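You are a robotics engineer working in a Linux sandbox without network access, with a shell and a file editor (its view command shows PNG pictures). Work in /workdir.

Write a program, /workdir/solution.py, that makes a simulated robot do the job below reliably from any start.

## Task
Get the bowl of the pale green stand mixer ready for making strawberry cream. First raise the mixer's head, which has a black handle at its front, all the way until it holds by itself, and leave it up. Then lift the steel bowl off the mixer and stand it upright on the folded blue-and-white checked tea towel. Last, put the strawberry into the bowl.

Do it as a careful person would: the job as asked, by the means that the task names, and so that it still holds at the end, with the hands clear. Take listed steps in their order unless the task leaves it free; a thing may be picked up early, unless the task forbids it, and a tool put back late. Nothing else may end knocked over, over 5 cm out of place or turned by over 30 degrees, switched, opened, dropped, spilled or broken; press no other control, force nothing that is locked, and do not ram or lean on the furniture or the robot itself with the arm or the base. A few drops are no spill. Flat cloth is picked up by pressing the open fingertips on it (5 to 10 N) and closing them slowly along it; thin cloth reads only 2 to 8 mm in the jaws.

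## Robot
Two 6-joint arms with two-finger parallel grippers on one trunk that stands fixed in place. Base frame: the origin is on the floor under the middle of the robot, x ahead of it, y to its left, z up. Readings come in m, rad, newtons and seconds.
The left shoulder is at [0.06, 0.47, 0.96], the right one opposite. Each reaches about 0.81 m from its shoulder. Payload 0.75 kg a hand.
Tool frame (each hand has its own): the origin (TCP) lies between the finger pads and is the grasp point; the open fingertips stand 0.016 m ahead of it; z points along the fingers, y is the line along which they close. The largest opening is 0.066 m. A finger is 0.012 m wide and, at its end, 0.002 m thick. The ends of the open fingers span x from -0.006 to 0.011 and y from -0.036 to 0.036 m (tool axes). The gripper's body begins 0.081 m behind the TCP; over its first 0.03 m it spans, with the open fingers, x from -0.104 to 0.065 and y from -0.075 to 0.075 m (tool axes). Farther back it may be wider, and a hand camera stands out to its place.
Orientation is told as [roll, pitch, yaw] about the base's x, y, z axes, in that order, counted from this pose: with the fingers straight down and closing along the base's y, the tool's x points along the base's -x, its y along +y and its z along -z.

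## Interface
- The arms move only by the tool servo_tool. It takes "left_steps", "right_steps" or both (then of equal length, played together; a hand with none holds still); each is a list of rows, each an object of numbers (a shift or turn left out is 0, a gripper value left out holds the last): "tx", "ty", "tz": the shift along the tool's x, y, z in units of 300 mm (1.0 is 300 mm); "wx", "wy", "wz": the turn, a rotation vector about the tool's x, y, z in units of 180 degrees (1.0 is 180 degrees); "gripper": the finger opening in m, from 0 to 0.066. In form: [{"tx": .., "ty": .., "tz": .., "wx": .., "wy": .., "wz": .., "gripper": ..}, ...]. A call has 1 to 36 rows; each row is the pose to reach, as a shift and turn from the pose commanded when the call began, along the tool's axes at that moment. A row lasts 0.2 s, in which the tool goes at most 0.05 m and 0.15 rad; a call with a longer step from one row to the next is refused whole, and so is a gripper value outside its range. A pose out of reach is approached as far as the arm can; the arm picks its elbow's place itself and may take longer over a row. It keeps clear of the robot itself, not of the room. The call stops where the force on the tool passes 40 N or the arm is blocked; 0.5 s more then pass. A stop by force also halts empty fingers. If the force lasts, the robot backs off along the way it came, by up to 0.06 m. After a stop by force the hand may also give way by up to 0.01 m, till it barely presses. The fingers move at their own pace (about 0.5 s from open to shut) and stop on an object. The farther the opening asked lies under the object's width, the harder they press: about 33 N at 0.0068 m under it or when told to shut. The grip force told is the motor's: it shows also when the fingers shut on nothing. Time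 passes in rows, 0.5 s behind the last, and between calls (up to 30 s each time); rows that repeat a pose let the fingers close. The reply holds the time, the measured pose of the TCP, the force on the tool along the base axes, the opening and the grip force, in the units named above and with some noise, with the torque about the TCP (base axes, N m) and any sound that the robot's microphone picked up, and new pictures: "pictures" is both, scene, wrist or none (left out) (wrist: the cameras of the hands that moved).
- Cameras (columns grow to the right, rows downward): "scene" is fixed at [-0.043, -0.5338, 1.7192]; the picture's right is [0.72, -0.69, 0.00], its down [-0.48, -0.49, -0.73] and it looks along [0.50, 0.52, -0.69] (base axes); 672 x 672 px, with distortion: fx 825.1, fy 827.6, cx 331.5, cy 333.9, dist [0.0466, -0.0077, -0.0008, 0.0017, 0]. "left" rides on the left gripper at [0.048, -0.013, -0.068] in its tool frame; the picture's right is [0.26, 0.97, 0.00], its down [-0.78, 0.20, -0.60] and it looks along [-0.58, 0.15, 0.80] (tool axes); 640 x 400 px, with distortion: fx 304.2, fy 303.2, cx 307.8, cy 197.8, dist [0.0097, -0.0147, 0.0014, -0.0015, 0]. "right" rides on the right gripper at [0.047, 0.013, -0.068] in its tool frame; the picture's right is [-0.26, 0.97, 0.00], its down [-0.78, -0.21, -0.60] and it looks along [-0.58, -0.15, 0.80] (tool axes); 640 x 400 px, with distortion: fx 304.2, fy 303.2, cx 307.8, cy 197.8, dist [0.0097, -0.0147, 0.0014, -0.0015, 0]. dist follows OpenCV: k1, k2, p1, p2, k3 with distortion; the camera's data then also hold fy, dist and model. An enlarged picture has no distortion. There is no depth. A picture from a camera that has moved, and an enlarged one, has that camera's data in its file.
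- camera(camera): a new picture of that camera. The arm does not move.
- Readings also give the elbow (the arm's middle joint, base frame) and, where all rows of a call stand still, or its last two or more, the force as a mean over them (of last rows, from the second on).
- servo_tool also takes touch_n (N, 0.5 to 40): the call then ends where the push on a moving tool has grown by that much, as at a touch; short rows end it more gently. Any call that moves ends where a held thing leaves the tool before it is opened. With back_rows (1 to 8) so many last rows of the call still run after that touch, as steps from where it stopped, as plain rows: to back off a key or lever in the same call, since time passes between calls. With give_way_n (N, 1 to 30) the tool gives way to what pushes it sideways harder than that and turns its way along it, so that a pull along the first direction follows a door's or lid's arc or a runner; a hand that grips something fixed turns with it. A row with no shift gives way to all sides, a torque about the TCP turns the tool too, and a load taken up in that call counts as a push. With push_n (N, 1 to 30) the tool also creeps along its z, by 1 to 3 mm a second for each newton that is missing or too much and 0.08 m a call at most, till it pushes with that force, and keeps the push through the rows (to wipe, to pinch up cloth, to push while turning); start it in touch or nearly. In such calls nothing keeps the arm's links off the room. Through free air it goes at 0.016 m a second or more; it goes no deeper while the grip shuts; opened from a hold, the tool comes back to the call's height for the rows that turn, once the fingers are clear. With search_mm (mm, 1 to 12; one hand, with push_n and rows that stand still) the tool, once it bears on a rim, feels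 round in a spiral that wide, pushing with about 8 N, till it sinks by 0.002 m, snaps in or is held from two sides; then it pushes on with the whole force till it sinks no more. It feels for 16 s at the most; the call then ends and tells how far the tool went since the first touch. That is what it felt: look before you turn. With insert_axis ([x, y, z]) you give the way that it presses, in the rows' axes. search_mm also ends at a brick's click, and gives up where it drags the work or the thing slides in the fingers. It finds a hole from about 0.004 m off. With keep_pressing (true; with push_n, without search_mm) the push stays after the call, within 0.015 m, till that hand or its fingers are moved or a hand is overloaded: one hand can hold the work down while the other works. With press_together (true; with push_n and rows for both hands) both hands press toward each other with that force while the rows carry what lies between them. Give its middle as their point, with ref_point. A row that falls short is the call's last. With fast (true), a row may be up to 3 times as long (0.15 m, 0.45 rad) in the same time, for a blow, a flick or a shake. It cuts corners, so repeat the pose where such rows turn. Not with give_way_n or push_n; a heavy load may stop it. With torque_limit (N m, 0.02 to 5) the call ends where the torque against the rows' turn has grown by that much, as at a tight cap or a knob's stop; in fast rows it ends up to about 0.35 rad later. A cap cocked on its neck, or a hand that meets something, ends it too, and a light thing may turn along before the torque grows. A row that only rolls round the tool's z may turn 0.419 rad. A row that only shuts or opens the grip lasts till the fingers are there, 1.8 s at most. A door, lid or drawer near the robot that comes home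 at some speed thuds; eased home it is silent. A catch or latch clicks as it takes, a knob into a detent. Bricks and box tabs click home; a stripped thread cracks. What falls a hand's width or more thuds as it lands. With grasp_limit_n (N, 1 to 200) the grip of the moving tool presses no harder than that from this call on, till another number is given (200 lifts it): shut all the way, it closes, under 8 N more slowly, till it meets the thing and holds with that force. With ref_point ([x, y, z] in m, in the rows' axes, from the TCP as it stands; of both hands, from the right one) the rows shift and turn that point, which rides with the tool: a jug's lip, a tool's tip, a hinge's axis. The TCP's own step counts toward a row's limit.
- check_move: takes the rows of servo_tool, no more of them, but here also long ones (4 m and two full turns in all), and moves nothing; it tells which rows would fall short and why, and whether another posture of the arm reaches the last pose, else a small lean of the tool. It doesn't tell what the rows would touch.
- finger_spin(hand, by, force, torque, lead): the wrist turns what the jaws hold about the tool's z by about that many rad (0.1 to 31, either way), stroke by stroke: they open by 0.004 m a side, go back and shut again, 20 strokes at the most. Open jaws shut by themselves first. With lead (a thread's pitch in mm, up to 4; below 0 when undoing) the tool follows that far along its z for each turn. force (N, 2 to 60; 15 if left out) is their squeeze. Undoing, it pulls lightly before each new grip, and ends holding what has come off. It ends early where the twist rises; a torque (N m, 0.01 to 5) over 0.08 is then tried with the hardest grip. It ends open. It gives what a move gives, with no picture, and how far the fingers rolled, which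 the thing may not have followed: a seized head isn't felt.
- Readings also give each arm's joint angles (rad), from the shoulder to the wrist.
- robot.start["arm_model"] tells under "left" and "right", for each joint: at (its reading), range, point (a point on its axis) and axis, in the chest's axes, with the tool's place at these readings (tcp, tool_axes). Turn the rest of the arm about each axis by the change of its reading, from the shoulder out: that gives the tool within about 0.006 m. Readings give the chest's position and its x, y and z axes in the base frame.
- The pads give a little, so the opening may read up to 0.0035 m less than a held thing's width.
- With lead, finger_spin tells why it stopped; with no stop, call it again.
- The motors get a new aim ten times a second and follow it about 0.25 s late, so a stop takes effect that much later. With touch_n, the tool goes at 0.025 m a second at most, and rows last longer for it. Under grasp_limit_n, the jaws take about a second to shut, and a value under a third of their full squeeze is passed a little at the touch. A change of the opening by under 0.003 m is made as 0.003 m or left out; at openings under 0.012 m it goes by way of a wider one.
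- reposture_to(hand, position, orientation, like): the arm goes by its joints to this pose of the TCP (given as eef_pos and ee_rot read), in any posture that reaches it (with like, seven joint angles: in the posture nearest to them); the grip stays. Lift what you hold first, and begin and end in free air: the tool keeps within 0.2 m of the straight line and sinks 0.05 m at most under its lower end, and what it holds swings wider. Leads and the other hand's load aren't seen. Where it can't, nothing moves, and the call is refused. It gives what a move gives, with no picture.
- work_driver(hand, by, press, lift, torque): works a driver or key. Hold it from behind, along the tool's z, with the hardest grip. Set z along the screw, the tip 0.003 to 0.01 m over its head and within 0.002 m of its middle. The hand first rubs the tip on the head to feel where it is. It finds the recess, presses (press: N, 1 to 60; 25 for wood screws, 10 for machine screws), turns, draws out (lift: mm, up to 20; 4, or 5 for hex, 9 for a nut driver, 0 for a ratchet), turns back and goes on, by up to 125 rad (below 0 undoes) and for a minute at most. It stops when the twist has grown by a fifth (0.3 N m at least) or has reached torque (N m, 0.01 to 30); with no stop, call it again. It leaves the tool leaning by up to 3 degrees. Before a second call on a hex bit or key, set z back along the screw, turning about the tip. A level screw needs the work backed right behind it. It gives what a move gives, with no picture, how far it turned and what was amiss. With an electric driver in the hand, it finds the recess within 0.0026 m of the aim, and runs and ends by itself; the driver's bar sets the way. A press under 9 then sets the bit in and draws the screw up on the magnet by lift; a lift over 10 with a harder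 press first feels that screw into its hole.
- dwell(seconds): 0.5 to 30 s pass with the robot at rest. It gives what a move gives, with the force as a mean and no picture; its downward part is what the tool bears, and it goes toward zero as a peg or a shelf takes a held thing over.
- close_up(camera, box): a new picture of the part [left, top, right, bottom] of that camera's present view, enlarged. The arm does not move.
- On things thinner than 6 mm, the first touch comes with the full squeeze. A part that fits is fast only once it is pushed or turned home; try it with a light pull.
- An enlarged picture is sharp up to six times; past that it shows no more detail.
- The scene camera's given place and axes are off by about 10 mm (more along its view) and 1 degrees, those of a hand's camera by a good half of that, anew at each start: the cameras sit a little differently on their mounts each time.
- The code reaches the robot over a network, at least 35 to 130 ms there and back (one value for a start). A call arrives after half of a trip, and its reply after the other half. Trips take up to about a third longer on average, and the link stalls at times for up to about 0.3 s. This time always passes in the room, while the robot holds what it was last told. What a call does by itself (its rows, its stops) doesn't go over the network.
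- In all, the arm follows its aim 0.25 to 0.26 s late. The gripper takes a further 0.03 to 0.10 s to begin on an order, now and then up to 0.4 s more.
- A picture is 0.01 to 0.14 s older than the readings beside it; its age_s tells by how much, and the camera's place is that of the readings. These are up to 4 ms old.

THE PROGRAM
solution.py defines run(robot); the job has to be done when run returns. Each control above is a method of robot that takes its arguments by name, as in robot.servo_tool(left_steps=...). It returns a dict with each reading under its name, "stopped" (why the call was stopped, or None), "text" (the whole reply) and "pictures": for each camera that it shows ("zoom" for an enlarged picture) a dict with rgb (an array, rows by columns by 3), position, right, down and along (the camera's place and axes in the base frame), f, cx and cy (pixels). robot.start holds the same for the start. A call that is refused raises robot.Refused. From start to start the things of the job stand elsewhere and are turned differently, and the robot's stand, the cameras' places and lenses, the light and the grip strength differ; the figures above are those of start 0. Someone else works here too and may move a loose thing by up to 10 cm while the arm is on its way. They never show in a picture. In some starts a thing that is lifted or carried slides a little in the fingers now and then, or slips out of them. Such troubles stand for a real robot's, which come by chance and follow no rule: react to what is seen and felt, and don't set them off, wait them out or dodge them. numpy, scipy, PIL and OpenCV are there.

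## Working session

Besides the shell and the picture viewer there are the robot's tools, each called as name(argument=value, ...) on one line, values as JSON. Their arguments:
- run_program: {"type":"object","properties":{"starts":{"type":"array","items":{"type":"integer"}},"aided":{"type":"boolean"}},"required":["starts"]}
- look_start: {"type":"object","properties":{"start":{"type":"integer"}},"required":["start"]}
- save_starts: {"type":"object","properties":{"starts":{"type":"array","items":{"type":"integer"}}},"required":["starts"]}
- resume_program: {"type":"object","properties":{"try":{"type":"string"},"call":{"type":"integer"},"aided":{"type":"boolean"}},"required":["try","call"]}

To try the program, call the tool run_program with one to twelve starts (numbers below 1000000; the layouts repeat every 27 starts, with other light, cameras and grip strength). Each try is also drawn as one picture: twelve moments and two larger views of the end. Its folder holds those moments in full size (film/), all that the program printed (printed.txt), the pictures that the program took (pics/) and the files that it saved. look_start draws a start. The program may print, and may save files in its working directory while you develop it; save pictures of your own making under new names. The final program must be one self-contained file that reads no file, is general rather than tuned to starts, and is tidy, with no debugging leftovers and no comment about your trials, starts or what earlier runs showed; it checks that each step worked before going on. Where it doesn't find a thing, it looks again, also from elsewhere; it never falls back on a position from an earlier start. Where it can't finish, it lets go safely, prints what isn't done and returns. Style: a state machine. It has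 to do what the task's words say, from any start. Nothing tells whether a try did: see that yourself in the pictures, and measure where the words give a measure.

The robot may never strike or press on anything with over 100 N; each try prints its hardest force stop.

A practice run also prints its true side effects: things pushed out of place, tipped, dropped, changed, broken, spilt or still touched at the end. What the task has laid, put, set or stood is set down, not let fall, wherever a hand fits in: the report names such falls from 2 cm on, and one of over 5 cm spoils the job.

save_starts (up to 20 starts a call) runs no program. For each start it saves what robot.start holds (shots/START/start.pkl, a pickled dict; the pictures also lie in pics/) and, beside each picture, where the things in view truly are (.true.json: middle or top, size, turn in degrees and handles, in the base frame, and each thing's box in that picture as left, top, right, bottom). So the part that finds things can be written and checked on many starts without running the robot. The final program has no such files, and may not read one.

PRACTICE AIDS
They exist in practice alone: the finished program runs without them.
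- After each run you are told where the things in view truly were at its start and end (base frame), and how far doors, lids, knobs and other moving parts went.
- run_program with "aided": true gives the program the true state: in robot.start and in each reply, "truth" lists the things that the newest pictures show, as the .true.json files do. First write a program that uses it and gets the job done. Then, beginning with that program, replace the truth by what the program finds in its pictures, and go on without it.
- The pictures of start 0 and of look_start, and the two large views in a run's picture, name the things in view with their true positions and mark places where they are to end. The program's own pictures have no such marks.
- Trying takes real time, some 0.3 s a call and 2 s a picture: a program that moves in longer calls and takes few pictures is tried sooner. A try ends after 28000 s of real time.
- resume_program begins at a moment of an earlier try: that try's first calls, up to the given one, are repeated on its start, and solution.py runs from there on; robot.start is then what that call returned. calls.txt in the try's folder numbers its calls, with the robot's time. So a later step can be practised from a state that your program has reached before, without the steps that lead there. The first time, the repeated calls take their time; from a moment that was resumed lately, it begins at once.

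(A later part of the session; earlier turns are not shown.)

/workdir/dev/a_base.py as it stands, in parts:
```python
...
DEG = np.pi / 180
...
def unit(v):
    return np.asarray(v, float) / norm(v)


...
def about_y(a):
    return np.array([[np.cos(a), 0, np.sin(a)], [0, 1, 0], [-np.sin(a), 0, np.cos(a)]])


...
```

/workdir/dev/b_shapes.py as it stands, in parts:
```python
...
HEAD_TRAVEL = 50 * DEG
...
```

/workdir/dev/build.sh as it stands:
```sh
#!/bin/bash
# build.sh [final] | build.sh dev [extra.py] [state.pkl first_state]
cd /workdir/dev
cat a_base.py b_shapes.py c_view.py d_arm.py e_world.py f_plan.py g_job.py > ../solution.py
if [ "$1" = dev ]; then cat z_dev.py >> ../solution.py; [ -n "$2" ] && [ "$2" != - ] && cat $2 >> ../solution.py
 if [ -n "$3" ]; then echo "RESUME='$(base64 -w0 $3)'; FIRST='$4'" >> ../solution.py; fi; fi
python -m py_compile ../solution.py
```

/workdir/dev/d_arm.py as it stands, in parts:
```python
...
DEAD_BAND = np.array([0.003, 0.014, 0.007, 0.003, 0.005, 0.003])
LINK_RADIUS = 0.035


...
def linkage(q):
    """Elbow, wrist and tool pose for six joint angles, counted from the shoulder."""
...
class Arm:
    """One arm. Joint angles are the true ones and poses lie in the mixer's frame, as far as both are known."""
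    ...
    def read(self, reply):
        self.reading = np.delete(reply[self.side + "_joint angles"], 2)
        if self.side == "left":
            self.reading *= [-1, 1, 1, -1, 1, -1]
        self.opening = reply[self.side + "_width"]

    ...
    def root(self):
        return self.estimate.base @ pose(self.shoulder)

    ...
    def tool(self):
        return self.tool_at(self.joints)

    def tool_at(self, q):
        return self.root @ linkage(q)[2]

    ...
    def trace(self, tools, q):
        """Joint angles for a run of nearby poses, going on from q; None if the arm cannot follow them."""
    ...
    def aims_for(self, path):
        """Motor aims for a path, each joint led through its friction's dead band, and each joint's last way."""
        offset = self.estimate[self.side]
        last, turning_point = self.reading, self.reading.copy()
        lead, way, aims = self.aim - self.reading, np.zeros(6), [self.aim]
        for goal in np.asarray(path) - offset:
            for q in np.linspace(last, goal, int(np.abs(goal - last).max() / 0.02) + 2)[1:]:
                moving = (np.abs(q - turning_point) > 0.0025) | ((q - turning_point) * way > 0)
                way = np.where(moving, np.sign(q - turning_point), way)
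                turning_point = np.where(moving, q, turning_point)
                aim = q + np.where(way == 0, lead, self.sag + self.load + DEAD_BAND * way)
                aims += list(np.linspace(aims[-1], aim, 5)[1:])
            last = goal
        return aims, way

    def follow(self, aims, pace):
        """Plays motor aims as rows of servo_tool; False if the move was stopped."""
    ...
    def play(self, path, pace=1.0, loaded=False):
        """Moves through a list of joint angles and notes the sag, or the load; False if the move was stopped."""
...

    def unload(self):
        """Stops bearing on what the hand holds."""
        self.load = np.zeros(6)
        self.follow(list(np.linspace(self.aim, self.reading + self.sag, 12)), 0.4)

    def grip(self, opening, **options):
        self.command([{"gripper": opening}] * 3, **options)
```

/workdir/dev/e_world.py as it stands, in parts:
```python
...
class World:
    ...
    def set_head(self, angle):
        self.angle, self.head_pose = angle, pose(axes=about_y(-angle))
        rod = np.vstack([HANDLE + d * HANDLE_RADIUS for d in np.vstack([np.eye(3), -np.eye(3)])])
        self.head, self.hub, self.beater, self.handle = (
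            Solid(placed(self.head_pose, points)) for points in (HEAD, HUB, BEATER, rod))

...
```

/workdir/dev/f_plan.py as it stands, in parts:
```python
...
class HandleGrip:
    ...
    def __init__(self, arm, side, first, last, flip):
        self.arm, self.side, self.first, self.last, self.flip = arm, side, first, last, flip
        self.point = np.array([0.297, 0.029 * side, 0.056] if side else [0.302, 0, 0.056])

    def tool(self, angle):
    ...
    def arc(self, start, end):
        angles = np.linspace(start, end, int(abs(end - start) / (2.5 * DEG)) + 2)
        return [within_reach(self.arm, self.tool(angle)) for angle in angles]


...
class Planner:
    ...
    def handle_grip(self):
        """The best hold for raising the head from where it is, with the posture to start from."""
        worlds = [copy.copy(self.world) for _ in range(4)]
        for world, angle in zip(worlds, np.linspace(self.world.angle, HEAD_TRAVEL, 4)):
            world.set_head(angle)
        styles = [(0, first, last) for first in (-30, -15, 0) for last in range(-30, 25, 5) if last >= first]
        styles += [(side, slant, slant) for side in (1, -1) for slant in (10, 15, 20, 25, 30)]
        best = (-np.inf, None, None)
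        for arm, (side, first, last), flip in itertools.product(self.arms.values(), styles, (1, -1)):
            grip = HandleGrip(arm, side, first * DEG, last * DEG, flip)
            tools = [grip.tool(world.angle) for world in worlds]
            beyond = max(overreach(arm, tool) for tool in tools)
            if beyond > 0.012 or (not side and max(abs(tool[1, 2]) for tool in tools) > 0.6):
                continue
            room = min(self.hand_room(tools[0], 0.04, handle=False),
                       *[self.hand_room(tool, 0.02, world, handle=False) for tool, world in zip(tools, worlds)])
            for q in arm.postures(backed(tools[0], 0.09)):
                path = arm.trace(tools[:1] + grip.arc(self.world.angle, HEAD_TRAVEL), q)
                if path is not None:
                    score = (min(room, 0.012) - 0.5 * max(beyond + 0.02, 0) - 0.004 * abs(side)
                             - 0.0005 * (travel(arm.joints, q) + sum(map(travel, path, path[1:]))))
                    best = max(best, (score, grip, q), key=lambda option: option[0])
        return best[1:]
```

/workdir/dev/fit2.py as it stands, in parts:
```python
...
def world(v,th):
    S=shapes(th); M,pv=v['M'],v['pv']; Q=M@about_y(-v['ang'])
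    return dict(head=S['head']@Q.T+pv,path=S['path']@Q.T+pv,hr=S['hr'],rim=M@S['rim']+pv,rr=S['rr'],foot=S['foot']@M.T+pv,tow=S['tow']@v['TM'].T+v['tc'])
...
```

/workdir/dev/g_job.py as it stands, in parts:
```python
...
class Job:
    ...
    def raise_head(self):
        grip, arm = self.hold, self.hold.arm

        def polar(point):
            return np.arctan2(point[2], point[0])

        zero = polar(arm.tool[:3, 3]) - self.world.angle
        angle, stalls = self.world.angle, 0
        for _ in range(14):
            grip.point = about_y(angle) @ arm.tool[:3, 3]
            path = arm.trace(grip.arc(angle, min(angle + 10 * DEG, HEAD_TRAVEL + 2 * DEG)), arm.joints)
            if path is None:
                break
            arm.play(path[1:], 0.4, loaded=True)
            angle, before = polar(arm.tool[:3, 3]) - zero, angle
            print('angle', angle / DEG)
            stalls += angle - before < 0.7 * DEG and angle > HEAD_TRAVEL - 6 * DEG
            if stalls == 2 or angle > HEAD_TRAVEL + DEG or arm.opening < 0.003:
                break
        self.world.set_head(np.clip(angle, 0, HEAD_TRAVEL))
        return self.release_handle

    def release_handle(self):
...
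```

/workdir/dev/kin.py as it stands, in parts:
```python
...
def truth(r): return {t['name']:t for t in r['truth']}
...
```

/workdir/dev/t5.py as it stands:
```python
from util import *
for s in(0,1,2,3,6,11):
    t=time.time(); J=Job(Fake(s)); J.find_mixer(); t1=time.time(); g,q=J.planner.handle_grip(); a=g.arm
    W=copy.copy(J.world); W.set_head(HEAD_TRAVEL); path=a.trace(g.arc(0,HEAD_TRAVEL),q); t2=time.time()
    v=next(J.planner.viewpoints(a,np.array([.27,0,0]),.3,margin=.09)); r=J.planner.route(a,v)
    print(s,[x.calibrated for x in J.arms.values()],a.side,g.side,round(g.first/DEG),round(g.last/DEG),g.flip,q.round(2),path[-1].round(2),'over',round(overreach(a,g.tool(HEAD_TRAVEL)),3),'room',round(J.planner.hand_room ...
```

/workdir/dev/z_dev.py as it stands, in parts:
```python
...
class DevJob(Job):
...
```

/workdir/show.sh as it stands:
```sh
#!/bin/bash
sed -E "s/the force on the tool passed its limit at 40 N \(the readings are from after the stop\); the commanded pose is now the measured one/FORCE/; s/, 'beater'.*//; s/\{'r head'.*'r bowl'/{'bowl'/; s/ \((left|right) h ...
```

View /workdir/runs/010_start1/film.png

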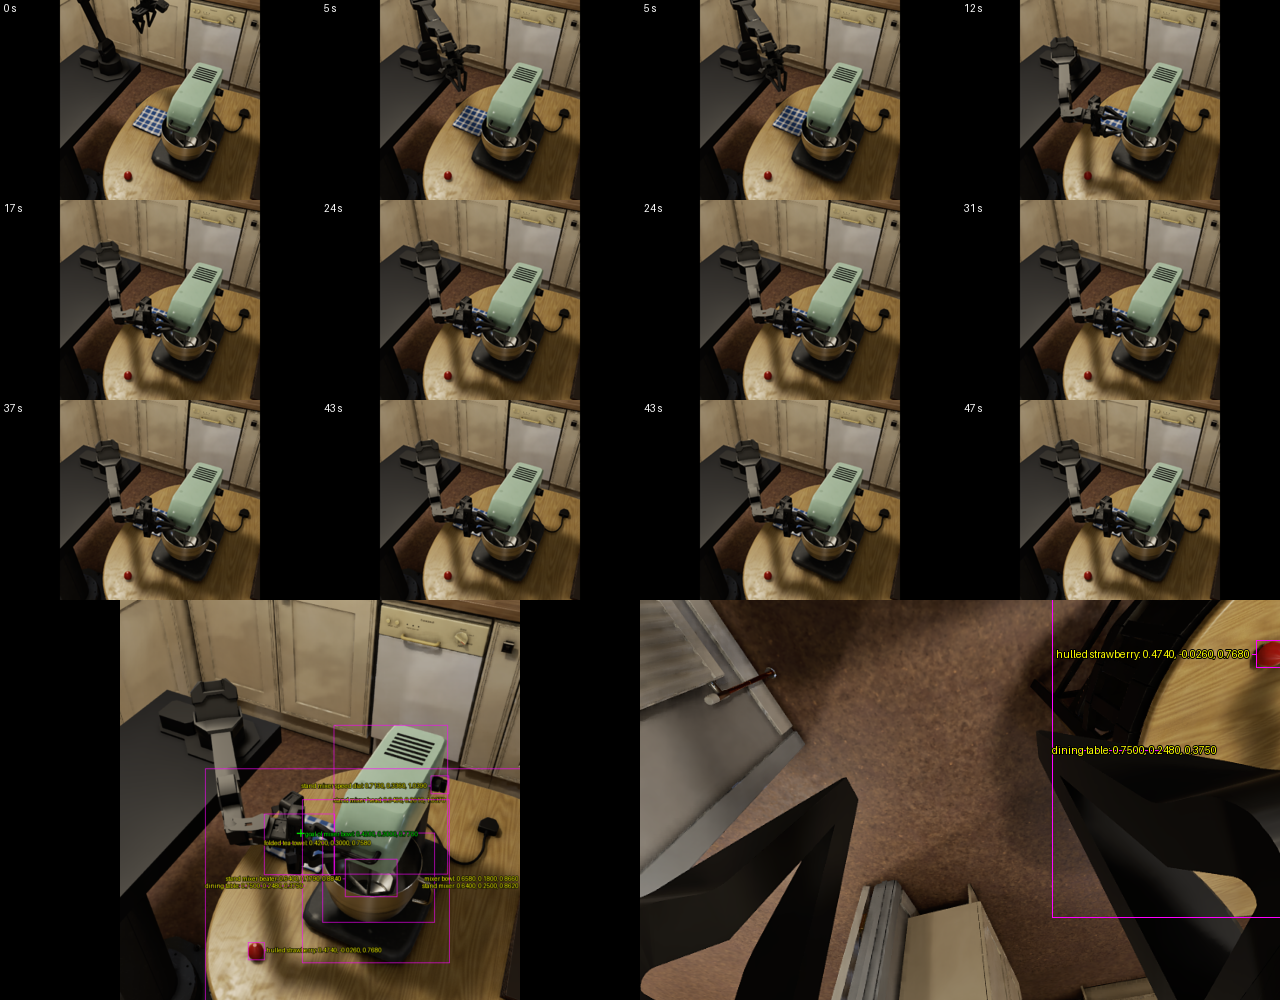

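```bash
cd /workdir/dev && python - <<'E'
s=open('d_arm.py').read()
s=s.replace("""LINK_RADIUS = 0.035
""","""SOFTNESS = np.array([1, 1, 1, 2, 2, 2])
LINK_RADIUS = 0.035
""")
s=s.replace('''    def unload(self):
''','''    def direct_load(self, direction):
        """Turns the lead that bears a load into one that presses in that direction only."""
        q = self.joints
        rates = np.array([(self.tool_at(q + d) - self.tool)[:3, 3] @ direction for d in np.eye(6) * 1e-4])
        self.load = SOFTNESS * rates * (rates @ self.load) / (rates @ (SOFTNESS * rates))

    def unload(self):
''')
open('d_arm.py','w').write(s)
s=open('f_plan.py').read()
s=s.replace("""        self.point = np.array([0.297, 0.029 * side, 0.056] if side else [0.302, 0, 0.056])
""","""        self.point = np.array([0.299, 0.029 * side, 0.056] if side else [0.308, 0.008 * np.sign(arm.root[1, 3]), 0.056])
""")
s=s.replace("for slant in (10, 15, 20, 25, 30)]","for slant in (0, 5, 10, 15, 20)]")
s=s.replace("0.5 * max(beyond + 0.02, 0) - 0.004 * abs(side)","0.15 * max(beyond + 0.08, 0) - 0.004 * abs(side)")
open('f_plan.py','w').write(s)
s=open('g_job.py').read()
a=s.index("        angle, stalls = self.world.angle, 0"); b=s.index("        self.world.set_head(np.clip(angle")
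s=s[:a]+'''        angle, stalls = self.world.angle, 0
        for _ in range(30):
            grip.point = about_y(angle) @ arm.tool[:3, 3]
            step = 5 * DEG if 3 * DEG < angle < HEAD_TRAVEL - 12 * DEG else 2 * DEG
            path = arm.trace(grip.arc(angle, angle + step), arm.joints)
            if path is None:
                break
            arm.direct_load(np.cross(arm.tool[:3, 3], [0, 1, 0]))
            arm.play(path[1:], 0.25, loaded=True)
            angle, before = polar(arm.tool[:3, 3]) - zero, angle
            print('angle', angle / DEG, self.robot.truth.get('stand mixer head', {}).get('now'))
            stalls += angle - before < 0.7 * DEG and angle > HEAD_TRAVEL - 4 * DEG
            if stalls == 2 or angle > HEAD_TRAVEL + 1.5 * DEG or arm.opening < 0.003:
                break
'''+s[b:]
open('g_job.py','w').write(s)
E
python t5.py; echo "VERBOSE=True" > x0.py; ./build.sh dev x0.py
```

```text
0 [True, True] right 0 -15 20 1 [ 0.6  -0.06  2.16 -0.   -0.26 -1.62] [ 0.65  0.75  0.68 -0.   -0.2  -1.51] over -0.009 room 0.012 0.012 view [ 0.2   0.04  1.56  0.76  1.21 -0.14] 1 2.6 0.2 0.1
1 [True, True] left -1 0 0 1 [-1.    0.55  1.53  1.87  1.08 -0.59] [-0.62  0.21  1.34  1.54  0.63 -0.84] over -0.088 room 0.008 0.009 view [-0.67  0.04  1.56  0.03  0.73 -1.14] 1 2.5 0.1 0.1
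2 [True, True] right 0 -15 15 1 [ 0.44 -0.34  2.44 -0.   -0.28 -1.67] [ 0.52  0.31  1.35  0.   -0.36 -1.5 ] over -0.091 room 0.012 0.016 view [-0.02 -0.13  1.66  0.59  1.36 -0.7 ] 1 2.4 0.3 0.1
3 [True, True] right 0 -15 20 1 [ 0.62 -0.27  2.42 -0.   -0.31 -1.62] [ 0.66  0.41  1.28 -0.   -0.47 -1.52] over -0.08 room 0.012 0.012 view [ 0.18 -0.05  1.57  0.74  1.35  0.47] 1 2.3 0.3 0.1
6 [True, True] right 0 -15 20 1 [ 0.54 -0.13  2.22 -0.   -0.26 -1.64] [ 0.6   0.61  0.9  -0.   -0.29 -1.5 ] over -0.029 room 0.012 0.013 view [ 0.09  0.02  1.56  0.78  1.3  -0.22] 1 2.2 0.3 0.1
11 [True, True] right 0 -15 20 1 [ 0.49 -0.02  2.11  0.   -0.27 -1.65] [ 0.55  0.82  0.54  0.   -0.14 -1.49] over -0.001 room 0.012 0.013 view [-0.    0.12  1.6   1.03  1.23  0.05] 1 2.3 0.2 0.1
```

run_program(starts=[1,11], aided=true)

```text
start 1: the program ran to its end; ended at 76 s after 49 calls; force stops 10, the hardest at 40 N; side effects: mixer head was not taken as far as it goes; picture: runs/011_start1/film.png
truly, at the start (base frame, m): stand mixer head middle [0.64, 0.261, 1.036], turned to -0.0 degrees (shut 0.0, open 50.0); mixer bowl middle [0.658, 0.18, 0.866], turned 0.0 degrees; folded tea towel middle [0.42, 0.3, 0.758], turned 0.0 degrees; hulled strawberry middle [0.474, -0.026, 0.768], turned -145.0 degrees
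truly, at the end (base frame, m): stand mixer head middle [0.64, 0.274, 1.059], turned to 11.3 degrees (shut 0.0, open 50.0); mixer bowl middle [0.658, 0.18, 0.866], turned 0.0 degrees; folded tea towel middle [0.42, 0.3, 0.758], turned 0.0 degrees; hulled strawberry middle [0.474, -0.026, 0.768], turned -145.0 degrees; stand mixer beater middle [0.64, 0.164, 0.923], turned to 0.0 degrees (shut 0.0, open 180.0); stand mixer speed dial middle [0.713, 0.347, 1.047], turned to 0.0 degrees (shut 0.0, open 120.0); stand mixer middle [0.64, 0.25, 0.862], turned 0.0 degrees
truly, parts that move: stand mixer head turns from 0 (shut) to 50 (open) degrees: -0 at the start, -0 to 11.4 on the way, 11.3 at the end; stand mixer beater turns from 0 (shut) to 180 (open) degrees: 0 at the start, 0 to 0 on the way, 0 at the end; stand mixer speed dial turns from 0 (shut) to 120 (open) degrees: 0 at the start, 0 to 0 on the way, 0 at the end
.7, -1.4] w=0.0107 g=32.9 ['stopped in row 10 (left hand): the force on the tool passed its limit at 40 N (the readings are from after the stop); the commanded pose is now the measured one'] p [288 -25  98] q [-0.83  0.74  1.05  1.77  0.94 -0.49]
      lead [0 0 0 0 0 0] tau [-0.72 -0.28 -0.89  0.41 -0.73  0.  ]
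angle 8.240482478536553 8.6
   #43 t=67 l rows=21 F=[-2.4, 2.3, -0.7] w=0.0111 g=33.6 ['stopped in row 10 (left hand): the force on the tool passed its limit at 40 N (the readings are from after the stop); the commanded pose is now the measured one'] p [288 -25 104] q [-0.83  0.74  1.04  1.76  0.94 -0.49]
      lead [0 0 0 0 0 0] tau [-0.43 -0.04 -0.47  0.22 -0.47  0.  ]
angle 9.31469795954645 9.4
   #44 t=70 l rows=21 F=[2.7, -3.3, 2.3] w=0.0111 g=32.1 ['stopped in row 13 (left hand): the force on the tool passed its limit at 40 N (the readings are from after the stop); the commanded pose is now the measured one'] p [284 -25 113] q [-0.83  0.74  1.01  1.74  0.96 -0.49]
      lead [0 0 0 0 0 0] tau [ 0.9   0.92  1.12 -0.51  0.62  0.  ]
angle 11.163559359579327 11.4
== release_handle call 44 cpu 5 {'r head': (11.4, [0.64, 0.274, 1.059], None), 'r bowl': (None, [0.658, 0.18, 0.866], 0), ' towel': (None, [0.42, 0.3, 0.758], 0), 'wberry': (None, [0.474, -0.026, 0.768], 0), 'beater': (0.0, [0.64, 0.164, 0.924], None), 'd dial': (0.0, [0.713, 0.347, 1.047], None), ' mixer': (None, [0.64, 0.25, 0.862], 0), ' table': (None, [0.75, 0.248, 0.375], 0)}
   #45 t=71 l rows=1 F=[-7.0, 8.1, -4.1] w=0.0111 g=33.1 p [284 -25 113] q [-0.83  0.74  1.01  1.73  0.96 -0.49]
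      lead [ -5 -13  -2   1   6  -9] tau [-2.08 -1.23 -2.15  1.01 -1.61  0.  ]
   #46 t=72 l rows=3 F=[-5.8, 7.1, -4.2] w=0.0241 g=0.0 p [285 -25 113] q [-0.84  0.74  1.    1.73  0.96 -0.49]
   #47 t=75 l rows=8 F=[11.5, -13.8, -1.1] w=0.0241 g=0.0 p [ 287 -119  136] q [-0.96  0.44  1.44  1.78  0.99 -0.58]
      lead [  1 -22   6  -6   5   8] tau [ 2.35 -3.49  1.12 -0.69  2.8   0.  ]
   #48 t=76 l rows=3 F=[8.8, -10.5, -3.0] w=0.0659 g=0.0 p [ 286 -120  134] q [-0.96  0.44  1.44  1.78  0.99 -0.58]
== check_head call 48 cpu 5 {'r head': (11.3, [0.64, 0.274, 1.059], None), 'r bowl': (None, [0.658, 0.18, 0.866], 0), ' towel': (None, [0.42, 0.3, 0.758], 0), 'wberry': (None, [0.474, -0.026, 0.768], 0), 'beater': (0.0, [0.64, 0.164, 0.923], None), 'd dial': (0.0, [0.713, 0.347, 1.047], None), ' mixer': (None, [0.64, 0.25, 0.862], 0), ' table': (None, [0.75, 0.248, 0.375], 0)}
seen angle 12.837374922536956

start 11: the program ran to its end; ended at 48 s after 31 calls; force stops 3, the hardest at 40 N; side effects: none; picture: runs/011_start11/film.png
truly, at the start (base frame, m): stand mixer head middle [0.708, -0.056, 1.036], turned to -0.0 degrees (shut 0.0, open 50.0); mixer bowl middle [0.663, -0.126, 0.866], turned -45.0 degrees; folded tea towel middle [0.58, 0.127, 0.758], turned -45.0 degrees; hulled strawberry middle [0.421, -0.133, 0.768], turned -112.0 degrees
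truly, at the end (base frame, m): stand mixer head middle [0.762, -0.001, 1.109], turned to 46.4 degrees (shut 0.0, open 50.0); mixer bowl middle [0.664, -0.126, 0.866], turned -45.0 degrees; folded tea towel middle [0.58, 0.127, 0.758], turned -45.0 degrees; hulled strawberry middle [0.421, -0.133, 0.768], turned -112.0 degrees; stand mixer beater middle [0.644, -0.12, 1.061], turned to 0.0 degrees (shut 0.0, open 180.0); stand mixer middle [0.7, -0.064, 0.862], turned -45.0 degrees
truly, parts that move: stand mixer head turns from 0 (shut) to 50 (open) degrees: -0 at the start, -0 to 46.4 on the way, 46.4 at the end; stand mixer beater turns from 0 (shut) to 180 (open) degrees: 0 at the start, 0 to 0 on the way, 0 at the end; stand mixer speed dial turns from 0 (shut) to 120 (open) degrees: 0 at the start, 0 to 0 on the way, 0 at the end
073 g=24.0 ['stopped in row 4 (right hand): the force on the tool passed its limit at 40 N (the readings are from after the stop); the commanded pose is now the measured one'] p [164  -8 255] q [ 0.56  0.76  0.68  0.   -0.18 -1.5 ]
      lead [0 0 0 0 0 0] tau [-0.53  0.24 -1.19  0.02 -0.18  0.  ]
angle 46.717013281948795 45.7
   #25 t=39 r rows=6 F=[24.3, 18.5, 11.4] w=0.0073 g=24.1 ['stopped in row 3 (right hand): the force on the tool passed its limit at 40 N (the readings are from after the stop); the commanded pose is now the measured one'] p [162  -8 257] q [ 0.56  0.77  0.65  0.01 -0.17 -1.5 ]
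      lead [0 0 0 0 0 0] tau [-1.62  0.22  2.6   0.06  0.48  0.  ]
angle 47.16396413389885 46.1
   #26 t=40 r rows=5 F=[12.3, 8.9, 5.2] w=0.0073 g=23.7 ['stopped in row 4 (right hand): the force on the tool passed its limit at 40 N (the readings are from after the stop); the commanded pose is now the measured one'] p [161  -8 258] q [ 0.56  0.79  0.63  0.01 -0.17 -1.49]
      lead [0 0 0 0 0 0] tau [-0.53 -0.26  0.99  0.02  0.13  0.  ]
angle 47.495692316427515 46.4
== release_handle call 26 cpu 4 {'r head': (46.4, [0.762, -0.001, 1.109], None), 'r bowl': (None, [0.664, -0.126, 0.866], 0), ' towel': (None, [0.58, 0.127, 0.758], 0), 'wberry': (None, [0.421, -0.133, 0.768], 0), 'beater': (0.0, [0.644, -0.12, 1.061], None), 'd dial': (0.0, [0.812, -0.055, 1.038], None), ' mixer': (None, [0.7, -0.064, 0.862], 0), ' table': (None, [0.776, -0.143, 0.375], 0)}
   #27 t=41 r rows=1 F=[26.1, 19.6, 9.1] w=0.0073 g=24.0 p [162  -8 258] q [ 0.56  0.78  0.64  0.01 -0.18 -1.49]
      lead [  2 -11   0  -2  -4   7] tau [-1.58 -2.09  1.14  0.06 -0.14  0.  ]
   #28 t=43 r rows=3 F=[13.8, 8.9, 6.5] w=0.0244 g=0.1 p [162  -8 258] q [ 0.56  0.78  0.64  0.01 -0.18 -1.49]
   #29 t=45 r rows=11 F=[20.1, 11.0, 2.8] w=0.0244 g=0.0 p [247 -26 251] q [ 0.56  0.38  1.35  0.01 -0.49 -1.51]
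      lead [  2 -22   4 -12  -4  13] tau [ 1.21 -4.2   1.17 -0.17 -0.8   0.  ]
   #30 t=48 r rows=3 F=[2.4, 0.1, -0.8] w=0.0657 g=0.1 p [247 -26 251] q [ 0.56  0.38  1.35  0.02 -0.49 -1.51]
== check_head call 30 cpu 4 {'r head': (46.4, [0.762, -0.001, 1.109], None), 'r bowl': (None, [0.664, -0.126, 0.866], 0), ' towel': (None, [0.58, 0.127, 0.758], 0), 'wberry': (None, [0.421, -0.133, 0.768], 0), 'beater': (0.0, [0.644, -0.12, 1.061], None), 'd dial': (0.0, [0.812, -0.055, 1.038], None), ' mixer': (None, [0.7, -0.064, 0.862], 0), ' table': (None, [0.776, -0.143, 0.375], 0)}
seen angle 46.176582014009206
```

```bash
cd /workdir && ./show.sh 011_start1 150 | sed -n '8,95p' | sed -E 's/ tau.*//' | paste -sd' ' | sed -E 's/ +#/\n#/g; s/ +/ /g'; echo;  ./show.sh 011_start11 150 | sed -n '14,70p' | sed -E 's/ tau.*//' | paste -sd' ' | sed -E 's/ +#/\n#/g; s/ +/ /g'
```

```text
 look#4 left True head:5/16 handle:23/39 rim:16/16 foot:0/0 shift [ 4.3 -6.3 -10.7] [-1.2 1. -1.6] |z| 1.4 mixer err [ 6. -10. -1. 3.]
#5 t=14 l rows=4 F=[-12.6, 13.1, 1.4] w=0.0659 g=0.0 p [298 -72 53] q [-0.9 0.67 1.33 1.88 0.97 -0.53] lead [ 0 -8 2 4 -7 -6]
#6 t=15 l rows=1 F=[10.8, -14.7, -4.4] w=0.0659 g=0.0 p [299 -72 51] q [-0.9 0.67 1.34 1.89 0.97 -0.52] lead [ -3 -46 18 1 -3 -9]
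#7 t=16 l rows=1 F=[12.9, -15.5, -4.6] w=0.0659 g=0.1 p [297 -74 53] q [-0.9 0.66 1.35 1.89 0.97 -0.53] lead [ -5 -45 8 -7 3 -6]
#8 t=16 l rows=1 F=[-0.3, 1.1, -7.8] w=0.0659 g=0.0 p [299 -76 53] q [-0.9 0.66 1.35 1.89 0.97 -0.52] lead [ -3 -43 -8 -9 3 -4] look#9 left True head:7/20 handle:20/36 rim:14/15 foot:0/0 shift [-0.1 -0.2 -0.2] [0.2 0.1 0.1] |z| 0.4 mixer err [ 7. -10. -0. 2.]
#10 t=18 l rows=3 F=[2.9, -2.2, -5.4] w=0.04 g=0.0 p [299 -75 57] q [-0.9 0.66 1.34 1.89 0.98 -0.52]
#11 t=19 l rows=2 F=[-13.5, 13.6, 0.8] w=0.04 g=0.0 p [299 -60 66] q [-0.88 0.68 1.27 1.87 0.94 -0.49] lead [ 2 -4 0 0 -7 -15]
#12 t=20 l rows=1 F=[0.3, -3.4, 3.9] w=0.04 g=0.0 p [298 -58 56] q [-0.87 0.69 1.28 1.89 0.94 -0.51] lead [-1 -2 8 -6 -5 -5]
#13 t=22 l rows=4 F=[-14.3, 14.0, 0.4] w=0.04 g=0.0 p [298 -28 56] q [-0.83 0.76 1.15 1.86 0.88 -0.44] lead [ -2 1 -11 -11 1 -2]
#14 t=23 l rows=3 F=[-15.7, 17.1, 1.7] w=0.0107 g=32.6 p [298 -27 55] q [-0.83 0.76 1.14 1.85 0.88 -0.42] == raise_head call 14 cpu 4 {'bowl': (None, [0.658, 0.18, 0.866], 0), ' towel': (None, [0.42, 0.3, 0.758], 0), 'wberry': (None, [0.474, -0.026, 0.768]
#15 t=24 l rows=3 F=[6.9, -9.9, -6.1] w=0.0107 g=32.7 p [299 -28 55] q [-0.83 0.76 1.14 1.85 0.88 -0.43] lead [ 4 -47 8 2 -7 -28] angle -0.21218948259813045 -0.0
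#16 t=25 l rows=2 F=[12.5, -17.8, -7.5] w=0.0107 g=33.0 p [299 -28 55] q [-0.83 0.76 1.14 1.85 0.88 -0.44] lead [ 3 -56 0 4 2 -15] angle -0.12943739128289108 0.0
#17 t=26 l rows=1 F=[12.5, -14.7, -9.6] w=0.0107 g=32.9 p [299 -28 55] q [-0.83 0.76 1.14 1.85 0.88 -0.44] lead [ 5 -66 2 5 5 -14] angle -0.15325625981800708 0.0
#18 t=27 l rows=1 F=[24.7, -28.1, -10.4] w=0.0107 g=33.6 p [299 -28 56] q [-0.83 0.76 1.14 1.85 0.88 -0.44] lead [ 6 -71 3 6 8 -12] angle 0.04714165023012546 0.0
#19 t=28 l rows=1 F=[22.9, -24.6, -11.9] w=0.0107 g=32.7 p [299 -28 55] q [-0.83 0.76 1.14 1.85 0.88 -0.45] lead [ 6 -76 3 5 8 -12] angle -0.10276971377270404 0.0
#20 t=29 l rows=1 F=[17.1, -16.0, -14.9] w=0.0107 g=33.5 p [299 -28 55] q [-0.83 0.76 1.14 1.85 0.88 -0.45] lead [ 7 -80 5 6 10 -12] angle -0.10276971377270404 0.1
#21 t=30 l rows=1 F=[25.0, -24.7, -12.4] w=0.0107 g=32.9 p [299 -28 56] q [-0.83 0.76 1.14 1.85 0.88 -0.45] lead [ 7 -80 7 7 11 -12] angle 0.14878354363515953 0.1
#22 t=30 l rows=1 F=[25.9, -25.3, -12.8] w=0.0107 g=32.8 p [299 -28 56] q [-0.83 0.76 1.14 1.85 0.88 -0.45] lead [ 7 -81 9 7 10 -11] angle 0.14878354363515953 0.2
#23 t=31 l rows=1 F=[25.2, -23.9, -13.2] w=0.0107 g=32.6 p [299 -28 57] q [-0.83 0.76 1.14 1.85 0.88 -0.45] lead [ 7 -81 11 4 10 -10] angle 0.19624019515714075 0.2
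#24 t=32 l rows=1 F=[-1.2, 3.0, -2.1] w=0.0107 g=33.3 ['stopped in row 1: FORCE'] p [298 -28 57] q [-0.83 0.76 1.14 1.85 0.87 -0.45] lead [0 0 0 0 0 0] angle 0.3530157534129189 0.2
#25 t=34 l rows=6 F=[-3.1, 3.8, -1.0] w=0.0107 g=32.9 ['stopped in row 6: FORCE'] p [298 -28 56] q [-0.83 0.76 1.15 1.85 0.87 -0.46] lead [0 0 0 0 0 0] angle 0.16058781383232362 0.2
#26 t=36 l rows=8 F=[14.8, -15.5, -20.6] w=0.0107 g=33.3 p [298 -28 60] q [-0.83 0.76 1.13 1.83 0.88 -0.45] lead [ 4 -78 -23 16 16 0] angle 0.8045692740345906 1.0
#27 t=38 l rows=1 F=[1.2, -1.2, -0.2] w=0.0107 g=32.6 ['stopped in row 1: FORCE'] p [298 -28 61] q [-0.83 0.76 1.13 1.83 0.88 -0.46] lead [0 0 0 0 0 0] angle 0.9779738813560857 1.1
#28 t=40 l rows=8 F=[-2.2, 2.9, -1.5] w=0.0107 g=33.2 ['stopped in row 8: FORCE'] p [297 -28 61] q [-0.83 0.75 1.13 1.83 0.88 -0.45] lead [0 0 0 0 0 0] angle 1.0404172964503182 1.0
#29 t=42 l rows=8 F=[19.9, -23.7, -22.2] w=0.0107 g=32.7 p [297 -28 60] q [-0.83 0.76 1.13 1.83 0.88 -0.46] lead [ 11 -93 -11 26 5 -9] angle 0.8371718812912953 1.1
#30 t=44 l rows=2 F=[-6.5, 9.7, -3.9] w=0.0107 g=32.8 p [297 -28 61] q [-0.83 0.75 1.13 1.82 0.88 -0.45] lead [ 13 -101 -15 38 10 -18] angle 1.0965232597785193 1.1
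#31 t=45 l rows=2 F=[0.5, -1.3, -6.9] w=0.0107 g=33.0 p [297 -28 61] q [-0.83 0.75 1.13 1.82 0.88 -0.45] lead [ 15 -113 -21 39 12 -17] angle 1.0965232597785193 1.1
#32 t=46 l rows=2 F=[-4.1, 1.7, -10.5] w=0.0107 g=32.9 p [297 -27 61] q [-0.83 0.76 1.13 1.82 0.88 -0.45] lead [ 17 -125 -23 46 15 -15] angle 1.0928215362561473 1.2
#33 t=47 l rows=2 F=[-6.0, 5.0, -13.9] w=0.0107 g=33.1 p [298 -28 62] q [-0.83 0.76 1.13 1.82 0.89 -0.45] lead [ 21 -135 -31 49 14 -11] angle 1.2335420950456661 1.4
#34 t=48 l rows=2 F=[-5.6, 0.7, -16.8] w=0.0107 g=33.3 p [297 -28 65] q [-0.83 0.76 1.12 1.82 0.89 -0.45] lead [ 21 -146 -31 50 13 -10] angle 1.7114476779013843 1.9
#35 t=49 l rows=2 F=[-5.0, -1.9, -19.0] w=0.0107 g=33.4 p [296 -28 68] q [-0.83 0.76 1.11 1.82 0.9 -0.46] lead [ 24 -158 -30 50 5 -9] angle 2.42326273684118 2.7
#36 t=50 l rows=2 F=[3.8, -16.2, -19.4] w=0.0107 g=32.6 p [296 -28 72] q [-0.84 0.76 1.1 1.81 0.9 -0.46] lead [ 31 -172 -25 54 -1 -14] angle 3.02446840005407 3.4
#37 t=52 l rows=5 F=[-2.1, 2.2, 0.1] w=0.0107 g=32.6 ['stopped in row 5: FORCE'] p [293 -25 79] q [-0.83 0.75 1.09 1.8 0.9 -0.47] lead [0 0 0 0 0 0] angle 4.586507012827443 4.7

 lead [ -3 3 -8 -21 -2 32]
#9 t=18 r rows=3 F=[-14.7, -8.0, -1.6] w=0.0399 g=0.1 p [307 -7 57] q [ 0.5 0.28 1.78 -0.02 -0.23 -1.62] lead [-1 1 -1 0 -6 14]
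#10 t=19 r rows=3 F=[-12.8, -7.6, -0.1] w=0.0109 g=24.0 p [306 -7 57] q [ 0.51 0.29 1.77 0.01 -0.23 -1.65] == raise_head call 10 cpu 4 {'bowl': (None, [0.663, -0.126, 0.866], 0), ' towel': (None, [0.58, 0.127, 0.758], 0), 'wberry': (None, [0.421, -0.133, 0.
#11 t=20 r rows=4 F=[-13.7, -6.6, -9.0] w=0.0109 g=23.9 p [306 -7 56] q [ 0.51 0.29 1.77 0.01 -0.23 -1.64] lead [ -2 -35 -13 -10 -20 21] angle -0.12445307360342171 0.1
#12 t=22 r rows=2 F=[-19.8, -11.4, -15.9] w=0.0109 g=23.8 p [305 -6 58] q [ 0.51 0.29 1.77 0.01 -0.23 -1.65] lead [ -2 -44 -18 -14 -24 23] angle 0.30386255135829426 0.5
#13 t=22 r rows=2 F=[-19.3, -9.8, -17.3] w=0.0109 g=23.4 p [303 -6 64] q [ 0.51 0.29 1.76 0.01 -0.23 -1.63] lead [ -3 -51 -18 -8 -24 12] angle 1.4652994691938237 1.7
#14 t=24 r rows=2 F=[-4.5, -2.9, -15.4] w=0.0099 g=24.4 p [299 -6 76] q [ 0.51 0.29 1.73 -0. -0.23 -1.62] lead [ -3 -51 -11 2 -26 3] angle 3.81100112791037 3.8
#15 t=25 r rows=4 F=[-2.0, -1.2, -13.7] w=0.0086 g=24.0 p [290 -6 102] q [ 0.51 0.29 1.68 -0. -0.25 -1.6 ] lead [ 6 -51 -13 6 -27 -1] angle 8.837421272265779 9.2
#16 t=26 r rows=5 F=[-15.9, -10.8, -8.7] w=0.0086 g=24.6 p [279 -6 128] q [ 0.52 0.3 1.62 0.02 -0.26 -1.6 ] lead [ 4 -20 -14 -16 -26 17] angle 14.073416505230913 14.3
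#17 t=28 r rows=4 F=[-16.6, -11.7, -9.0] w=0.0083 g=24.1 p [265 -6 151] q [ 0.52 0.33 1.54 -0. -0.27 -1.57] lead [ 8 -20 -13 1 -26 5] angle 19.177108362546836 19.3
#18 t=29 r rows=4 F=[-19.5, -13.3, -8.8] w=0.0083 g=23.9 p [250 -7 175] q [ 0.53 0.37 1.44 -0. -0.27 -1.55] lead [ 7 -19 -9 5 -32 1] angle 24.507392325842577 24.4
#19 t=30 r rows=4 F=[-20.7, -14.3, -10.1] w=0.0079 g=24.7 p [232 -7 196] q [ 0.54 0.42 1.33 0.02 -0.28 -1.55] lead [ 6 -17 -12 -14 -25 17] angle 29.574268294408373 29.4
#20 t=32 r rows=4 F=[-21.4, -16.8, -11.0] w=0.0079 g=24.6 p [214 -7 215] q [ 0.54 0.49 1.19 -0. -0.27 -1.52] lead [ 10 -14 -14 3 -17 0] angle 34.51261395058498 34.2
#21 t=34 r rows=5 F=[-25.8, -19.2, -12.7] w=0.0076 g=24.3 p [193 -7 234] q [ 0.55 0.58 1.01 0.01 -0.25 -1.52] lead [ 9 -20 -2 -10 -18 13] angle 39.93650632003263 39.3
#22 t=35 r rows=3 F=[-28.6, -20.1, -12.8] w=0.0076 g=23.9 p [184 -8 241] q [ 0.55 0.63 0.92 0.01 -0.24 -1.51] lead [ 6 -15 -2 -13 -15 15] angle 42.17732166360555 41.4
#23 t=36 r rows=3 F=[-30.8, -21.7, -13.1] w=0.0076 g=24.0 p [174 -7 249] q [ 0.55 0.69 0.82 0. -0.21 -1.5 ] lead [ 7 -14 4 -4 -16 7] angle 44.441544210447745 43.6
#24 t=38 r rows=4 F=[-13.6, -8.0, -5.4] w=0.0073 g=24.0 ['stopped in row 4: FORCE'] p [164 -8 255] q [ 0.56 0.76 0.68 0. -0.18 -1.5 ] lead [0 0 0 0 0 0] angle 46.717013281948795 45.7
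#25 t=39 r rows=6 F=[24.3, 18.5, 11.4] w=0.0073 g=24.1 ['stopped in row 3: FORCE'] p [162 -8 257] q [ 0.56 0.77 0.65 0.01 -0.17 -1.5 ] lead [0 0 0 0 0 0] angle 47.16396413389885 46.1
#26 t=40 r rows=5 F=[12.3, 8.9, 5.2] w=0.0073 g=23.7 ['stopped in row 4: FORCE'] p [161 -8 258] q [ 0.56 0.79 0.63 0.01 -0.17 -1.49] lead [0 0 0 0 0 0] angle 47.495692316427515 46.4 == release_handle call 26 cpu 4 {'bowl': (None, [0.664, -0.126, 0.866], 0), ' towel': (None, [0.58, 0.127, 0.758], 0), 'wberry': (None, [0.421, -0.133
#27 t=41 r rows=1 F=[26.1, 19.6, 9.1] w=0.0073 g=24.0 p [162 -8 258] q [ 0.56 0.78 0.64 0.01 -0.18 -1.49] lead [ 2 -11 0 -2 -4 7]
#28 t=43 r rows=3 F=[13.8, 8.9, 6.5] w=0.0244 g=0.1 p [162 -8 258] q [ 0.56 0.78 0.64 0.01 -0.18 -1.49]
```

```bash
cd /workdir/dev && python - <<'E'
s=open('d_arm.py').read()
s=s.replace("""        lead, way, aims = self.aim - self.reading, np.zeros(6), [self.aim]
""","""        slack = np.clip(self.aim - self.reading - self.sag - self.load, -DEAD_BAND, DEAD_BAND)
        way, aims = np.zeros(6), [self.aim]
""")
s=s.replace("aim = q + np.where(way == 0, lead, self.sag + self.load + DEAD_BAND * way)","aim = q + self.sag + self.load + np.where(way == 0, slack, DEAD_BAND * way)")
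open('d_arm.py','w').write(s)
E
cat > x2.py <<'E'
def rep(arm, tag, r=None):
    r = r or arm.robot.last; arm.read(r); F = np.array(r['right_wrist_force']); e, w, T = linkage(arm.reading); u = unit(w); v = np.cross(u, [0, 1, 0])
    print(tag, 't', round(r['t'], 1), 'q', arm.reading[1:3].round(3), 'lead', ((arm.aim - arm.reading)*1e3).round()[1:3], 'Frad', (F@u).round(1), 'Fperp', (F@v).round(1), 'tau2', np.cross(w, -F)[1].round(2), 'tau3', np.cross(w - e, -F)[1].round(2), 'STOP' if r['stopped'] else '', [l for l in r['text'].split('\n') if l.startswith('stops')])
Arm.command = _command
def find_mixer(self):
    arm = self.arms['right']; Q = lambda b: np.array([-0.3*0, 1.15 - b/2 - 0.196, b + 0.196, 0, -0.3, 0])
    arm.play([Q(1.5)]); rep(arm, 'there')
    arm.play([Q(1.2)], 0.3); rep(arm, 'out')
    for k in range(4): rep(arm, 'dwell', self.robot.dwell(seconds=2))
    for b in (1.1, 1.0, .9, .8, .7, .6, .5, .4, .3): arm.play([Q(b)], 0.15); rep(arm, f'out {b}')
    for b in (.4, .6, .9): arm.play([Q(b)], 0.3); rep(arm, f'in {b}')
    for b0, b in zip((.9, .8, .7, .6, .5, .4), (.8, .7, .6, .5, .4, .3)):
        a = Q(b) + arm.sag; a[1] = arm.reading[1] + arm.sag[1]; a[2] -= DEAD_BAND[2]
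        arm.follow(list(np.linspace(arm.aim, a, 20)), 0.3); rep(arm, f'elbow {b}')
        a = Q(b) + arm.sag; a[2] = arm.reading[2] + arm.sag[2]; a[1] += DEAD_BAND[1]
        arm.follow(list(np.linspace(arm.aim, a, 20)), 0.3); rep(arm, f'shoulder {b}')
    arm.play([Q(.9)], 0.3); rep(arm, 'in')
    for b in (.85, .8, .75, .7, .65, .6, .55, .5): arm.play([Q(b)], 0.012); rep(arm, f'slow {b}')
DevJob.find_mixer = find_mixer
E
./build.sh dev x2.py
```

```text
(no output)
```

run_program(starts=[11], aided=true)

```text
start 11: the program ran to its end; ended at 120 s after 40 calls; force stops 0; side effects: mixer head was not taken as far as it goes; picture: runs/012_start11/film.png
truly, at the start (base frame, m): stand mixer head middle [0.708, -0.056, 1.036], turned to -0.0 degrees (shut 0.0, open 50.0); mixer bowl middle [0.663, -0.126, 0.866], turned -45.0 degrees; folded tea towel middle [0.58, 0.127, 0.758], turned -45.0 degrees; hulled strawberry middle [0.421, -0.133, 0.768], turned -112.0 degrees
truly, at the end (base frame, m): stand mixer head middle [0.708, -0.056, 1.036], turned to -0.0 degrees (shut 0.0, open 50.0); mixer bowl middle [0.663, -0.126, 0.866], turned -45.0 degrees; folded tea towel middle [0.58, 0.127, 0.758], turned -45.0 degrees; hulled strawberry middle [0.421, -0.133, 0.768], turned -112.0 degrees
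truly, parts that move: stand mixer head turns from 0 (shut) to 50 (open) degrees: -0 at the start, -0 to -0 on the way, -0 at the end
erp 4.9 tau2 2.9 tau3 -0.96  []
out 0.4 t 29.1 q [0.759 0.588] lead [-14.  25.] Frad -33.3 Fperp 4.5 tau2 2.68 tau3 -0.64  []
out 0.3 t 30.7 q [0.813 0.475] lead [-23.  46.] Frad -31.4 Fperp 5.2 tau2 3.11 tau3 0.22  []
in 0.4 t 32.0 q [0.763 0.614] lead [-60.  42.] Frad 36.4 Fperp -7.2 tau2 -4.28 tau3 0.17  []
in 0.6 t 33.6 q [0.649 0.806] lead [-55.  32.] Frad 31.1 Fperp -8.4 tau2 -4.87 tau3 0.42  []
in 0.9 t 35.5 q [0.496 1.107] lead [-47.  21.] Frad 24.6 Fperp -8.6 tau2 -4.68 tau3 0.97  []
elbow 0.8 t 37.1 q [0.497 0.998] lead [-34.   5.] Frad -8.7 Fperp -4.6 tau2 -2.56 tau3 -2.3  []
shoulder 0.8 t 38.9 q [0.538 0.997] lead [-3. 15.] Frad 1.3 Fperp 3.5 tau2 1.94 tau3 1.11  []
elbow 0.7 t 41.0 q [0.543 0.895] lead [-38.   8.] Frad -9.7 Fperp -4.5 tau2 -2.55 tau3 -2.27  []
shoulder 0.7 t 42.9 q [0.592 0.89 ] lead [-7. 19.] Frad -12.1 Fperp 4.5 tau2 2.56 tau3 0.01  []
elbow 0.6 t 44.9 q [0.599 0.787] lead [-40.  16.] Frad -12.7 Fperp -4.5 tau2 -2.63 tau3 -2.42  []
shoulder 0.6 t 46.6 q [0.644 0.778] lead [-9. 23.] Frad -20.4 Fperp 4.3 tau2 2.48 tau3 -0.55  []
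elbow 0.5 t 48.6 q [0.654 0.682] lead [-43.  21.] Frad -10.3 Fperp -3.6 tau2 -2.14 tau3 -1.81  []
shoulder 0.5 t 50.4 q [0.696 0.672] lead [-11.  24.] Frad -31.7 Fperp 3.6 tau2 2.15 tau3 -1.2  []
elbow 0.4 t 52.1 q [0.71  0.581] lead [-47.  22.] Frad -8.3 Fperp -5.0 tau2 -2.95 tau3 -1.94  []
shoulder 0.4 t 53.7 q [0.756 0.555] lead [-21.  40.] Frad -32.7 Fperp 4.7 tau2 2.81 tau3 -0.38  []
elbow 0.3 t 55.5 q [0.782 0.454] lead [-59.  49.] Frad -5.6 Fperp -3.8 tau2 -2.28 tau3 -1.35  []
shoulder 0.3 t 56.6 q [0.819 0.391] lead [-34.  77.] Frad -1.9 Fperp 4.9 tau2 2.93 tau3 1.4  []
in t 61.2 q [0.504 1.096] lead [-47.  21.] Frad 26.7 Fperp -7.4 tau2 -4.03 tau3 1.53  []
slow 0.85 t 73.8 q [0.51  1.052] lead [-0.  1.] Frad -25.0 Fperp 3.2 tau2 1.76 tau3 -2.28  []
slow 0.8 t 81.5 q [0.557 0.988] lead [-3.  9.] Frad -25.6 Fperp 4.6 tau2 2.56 tau3 -1.72  []
slow 0.75 t 87.3 q [0.579 0.946] lead [-3.  9.] Frad -15.9 Fperp 4.4 tau2 2.5 tau3 -0.53  []
slow 0.7 t 93.9 q [0.606 0.897] lead [-5.  8.] Frad -27.9 Fperp 3.8 tau2 2.19 tau3 -1.82  []
slow 0.65 t 100.6 q [0.628 0.845] lead [-4.  9.] Frad -28.6 Fperp 4.1 tau2 2.33 tau3 -1.61  []
slow 0.6 t 107.2 q [0.656 0.792] lead [-6. 13.] Frad -30.6 Fperp 3.2 tau2 1.83 tau3 -1.82  []
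slow 0.55 t 113.4 q [0.681 0.744] lead [-8. 15.] Frad -29.3 Fperp 5.0 tau2 2.9 tau3 -0.97  []
slow 0.5 t 119.7 q [0.703 0.691] lead [-7. 20.] Frad -17.3 Fperp 3.2 tau2 1.86 tau3 -0.37  []
```

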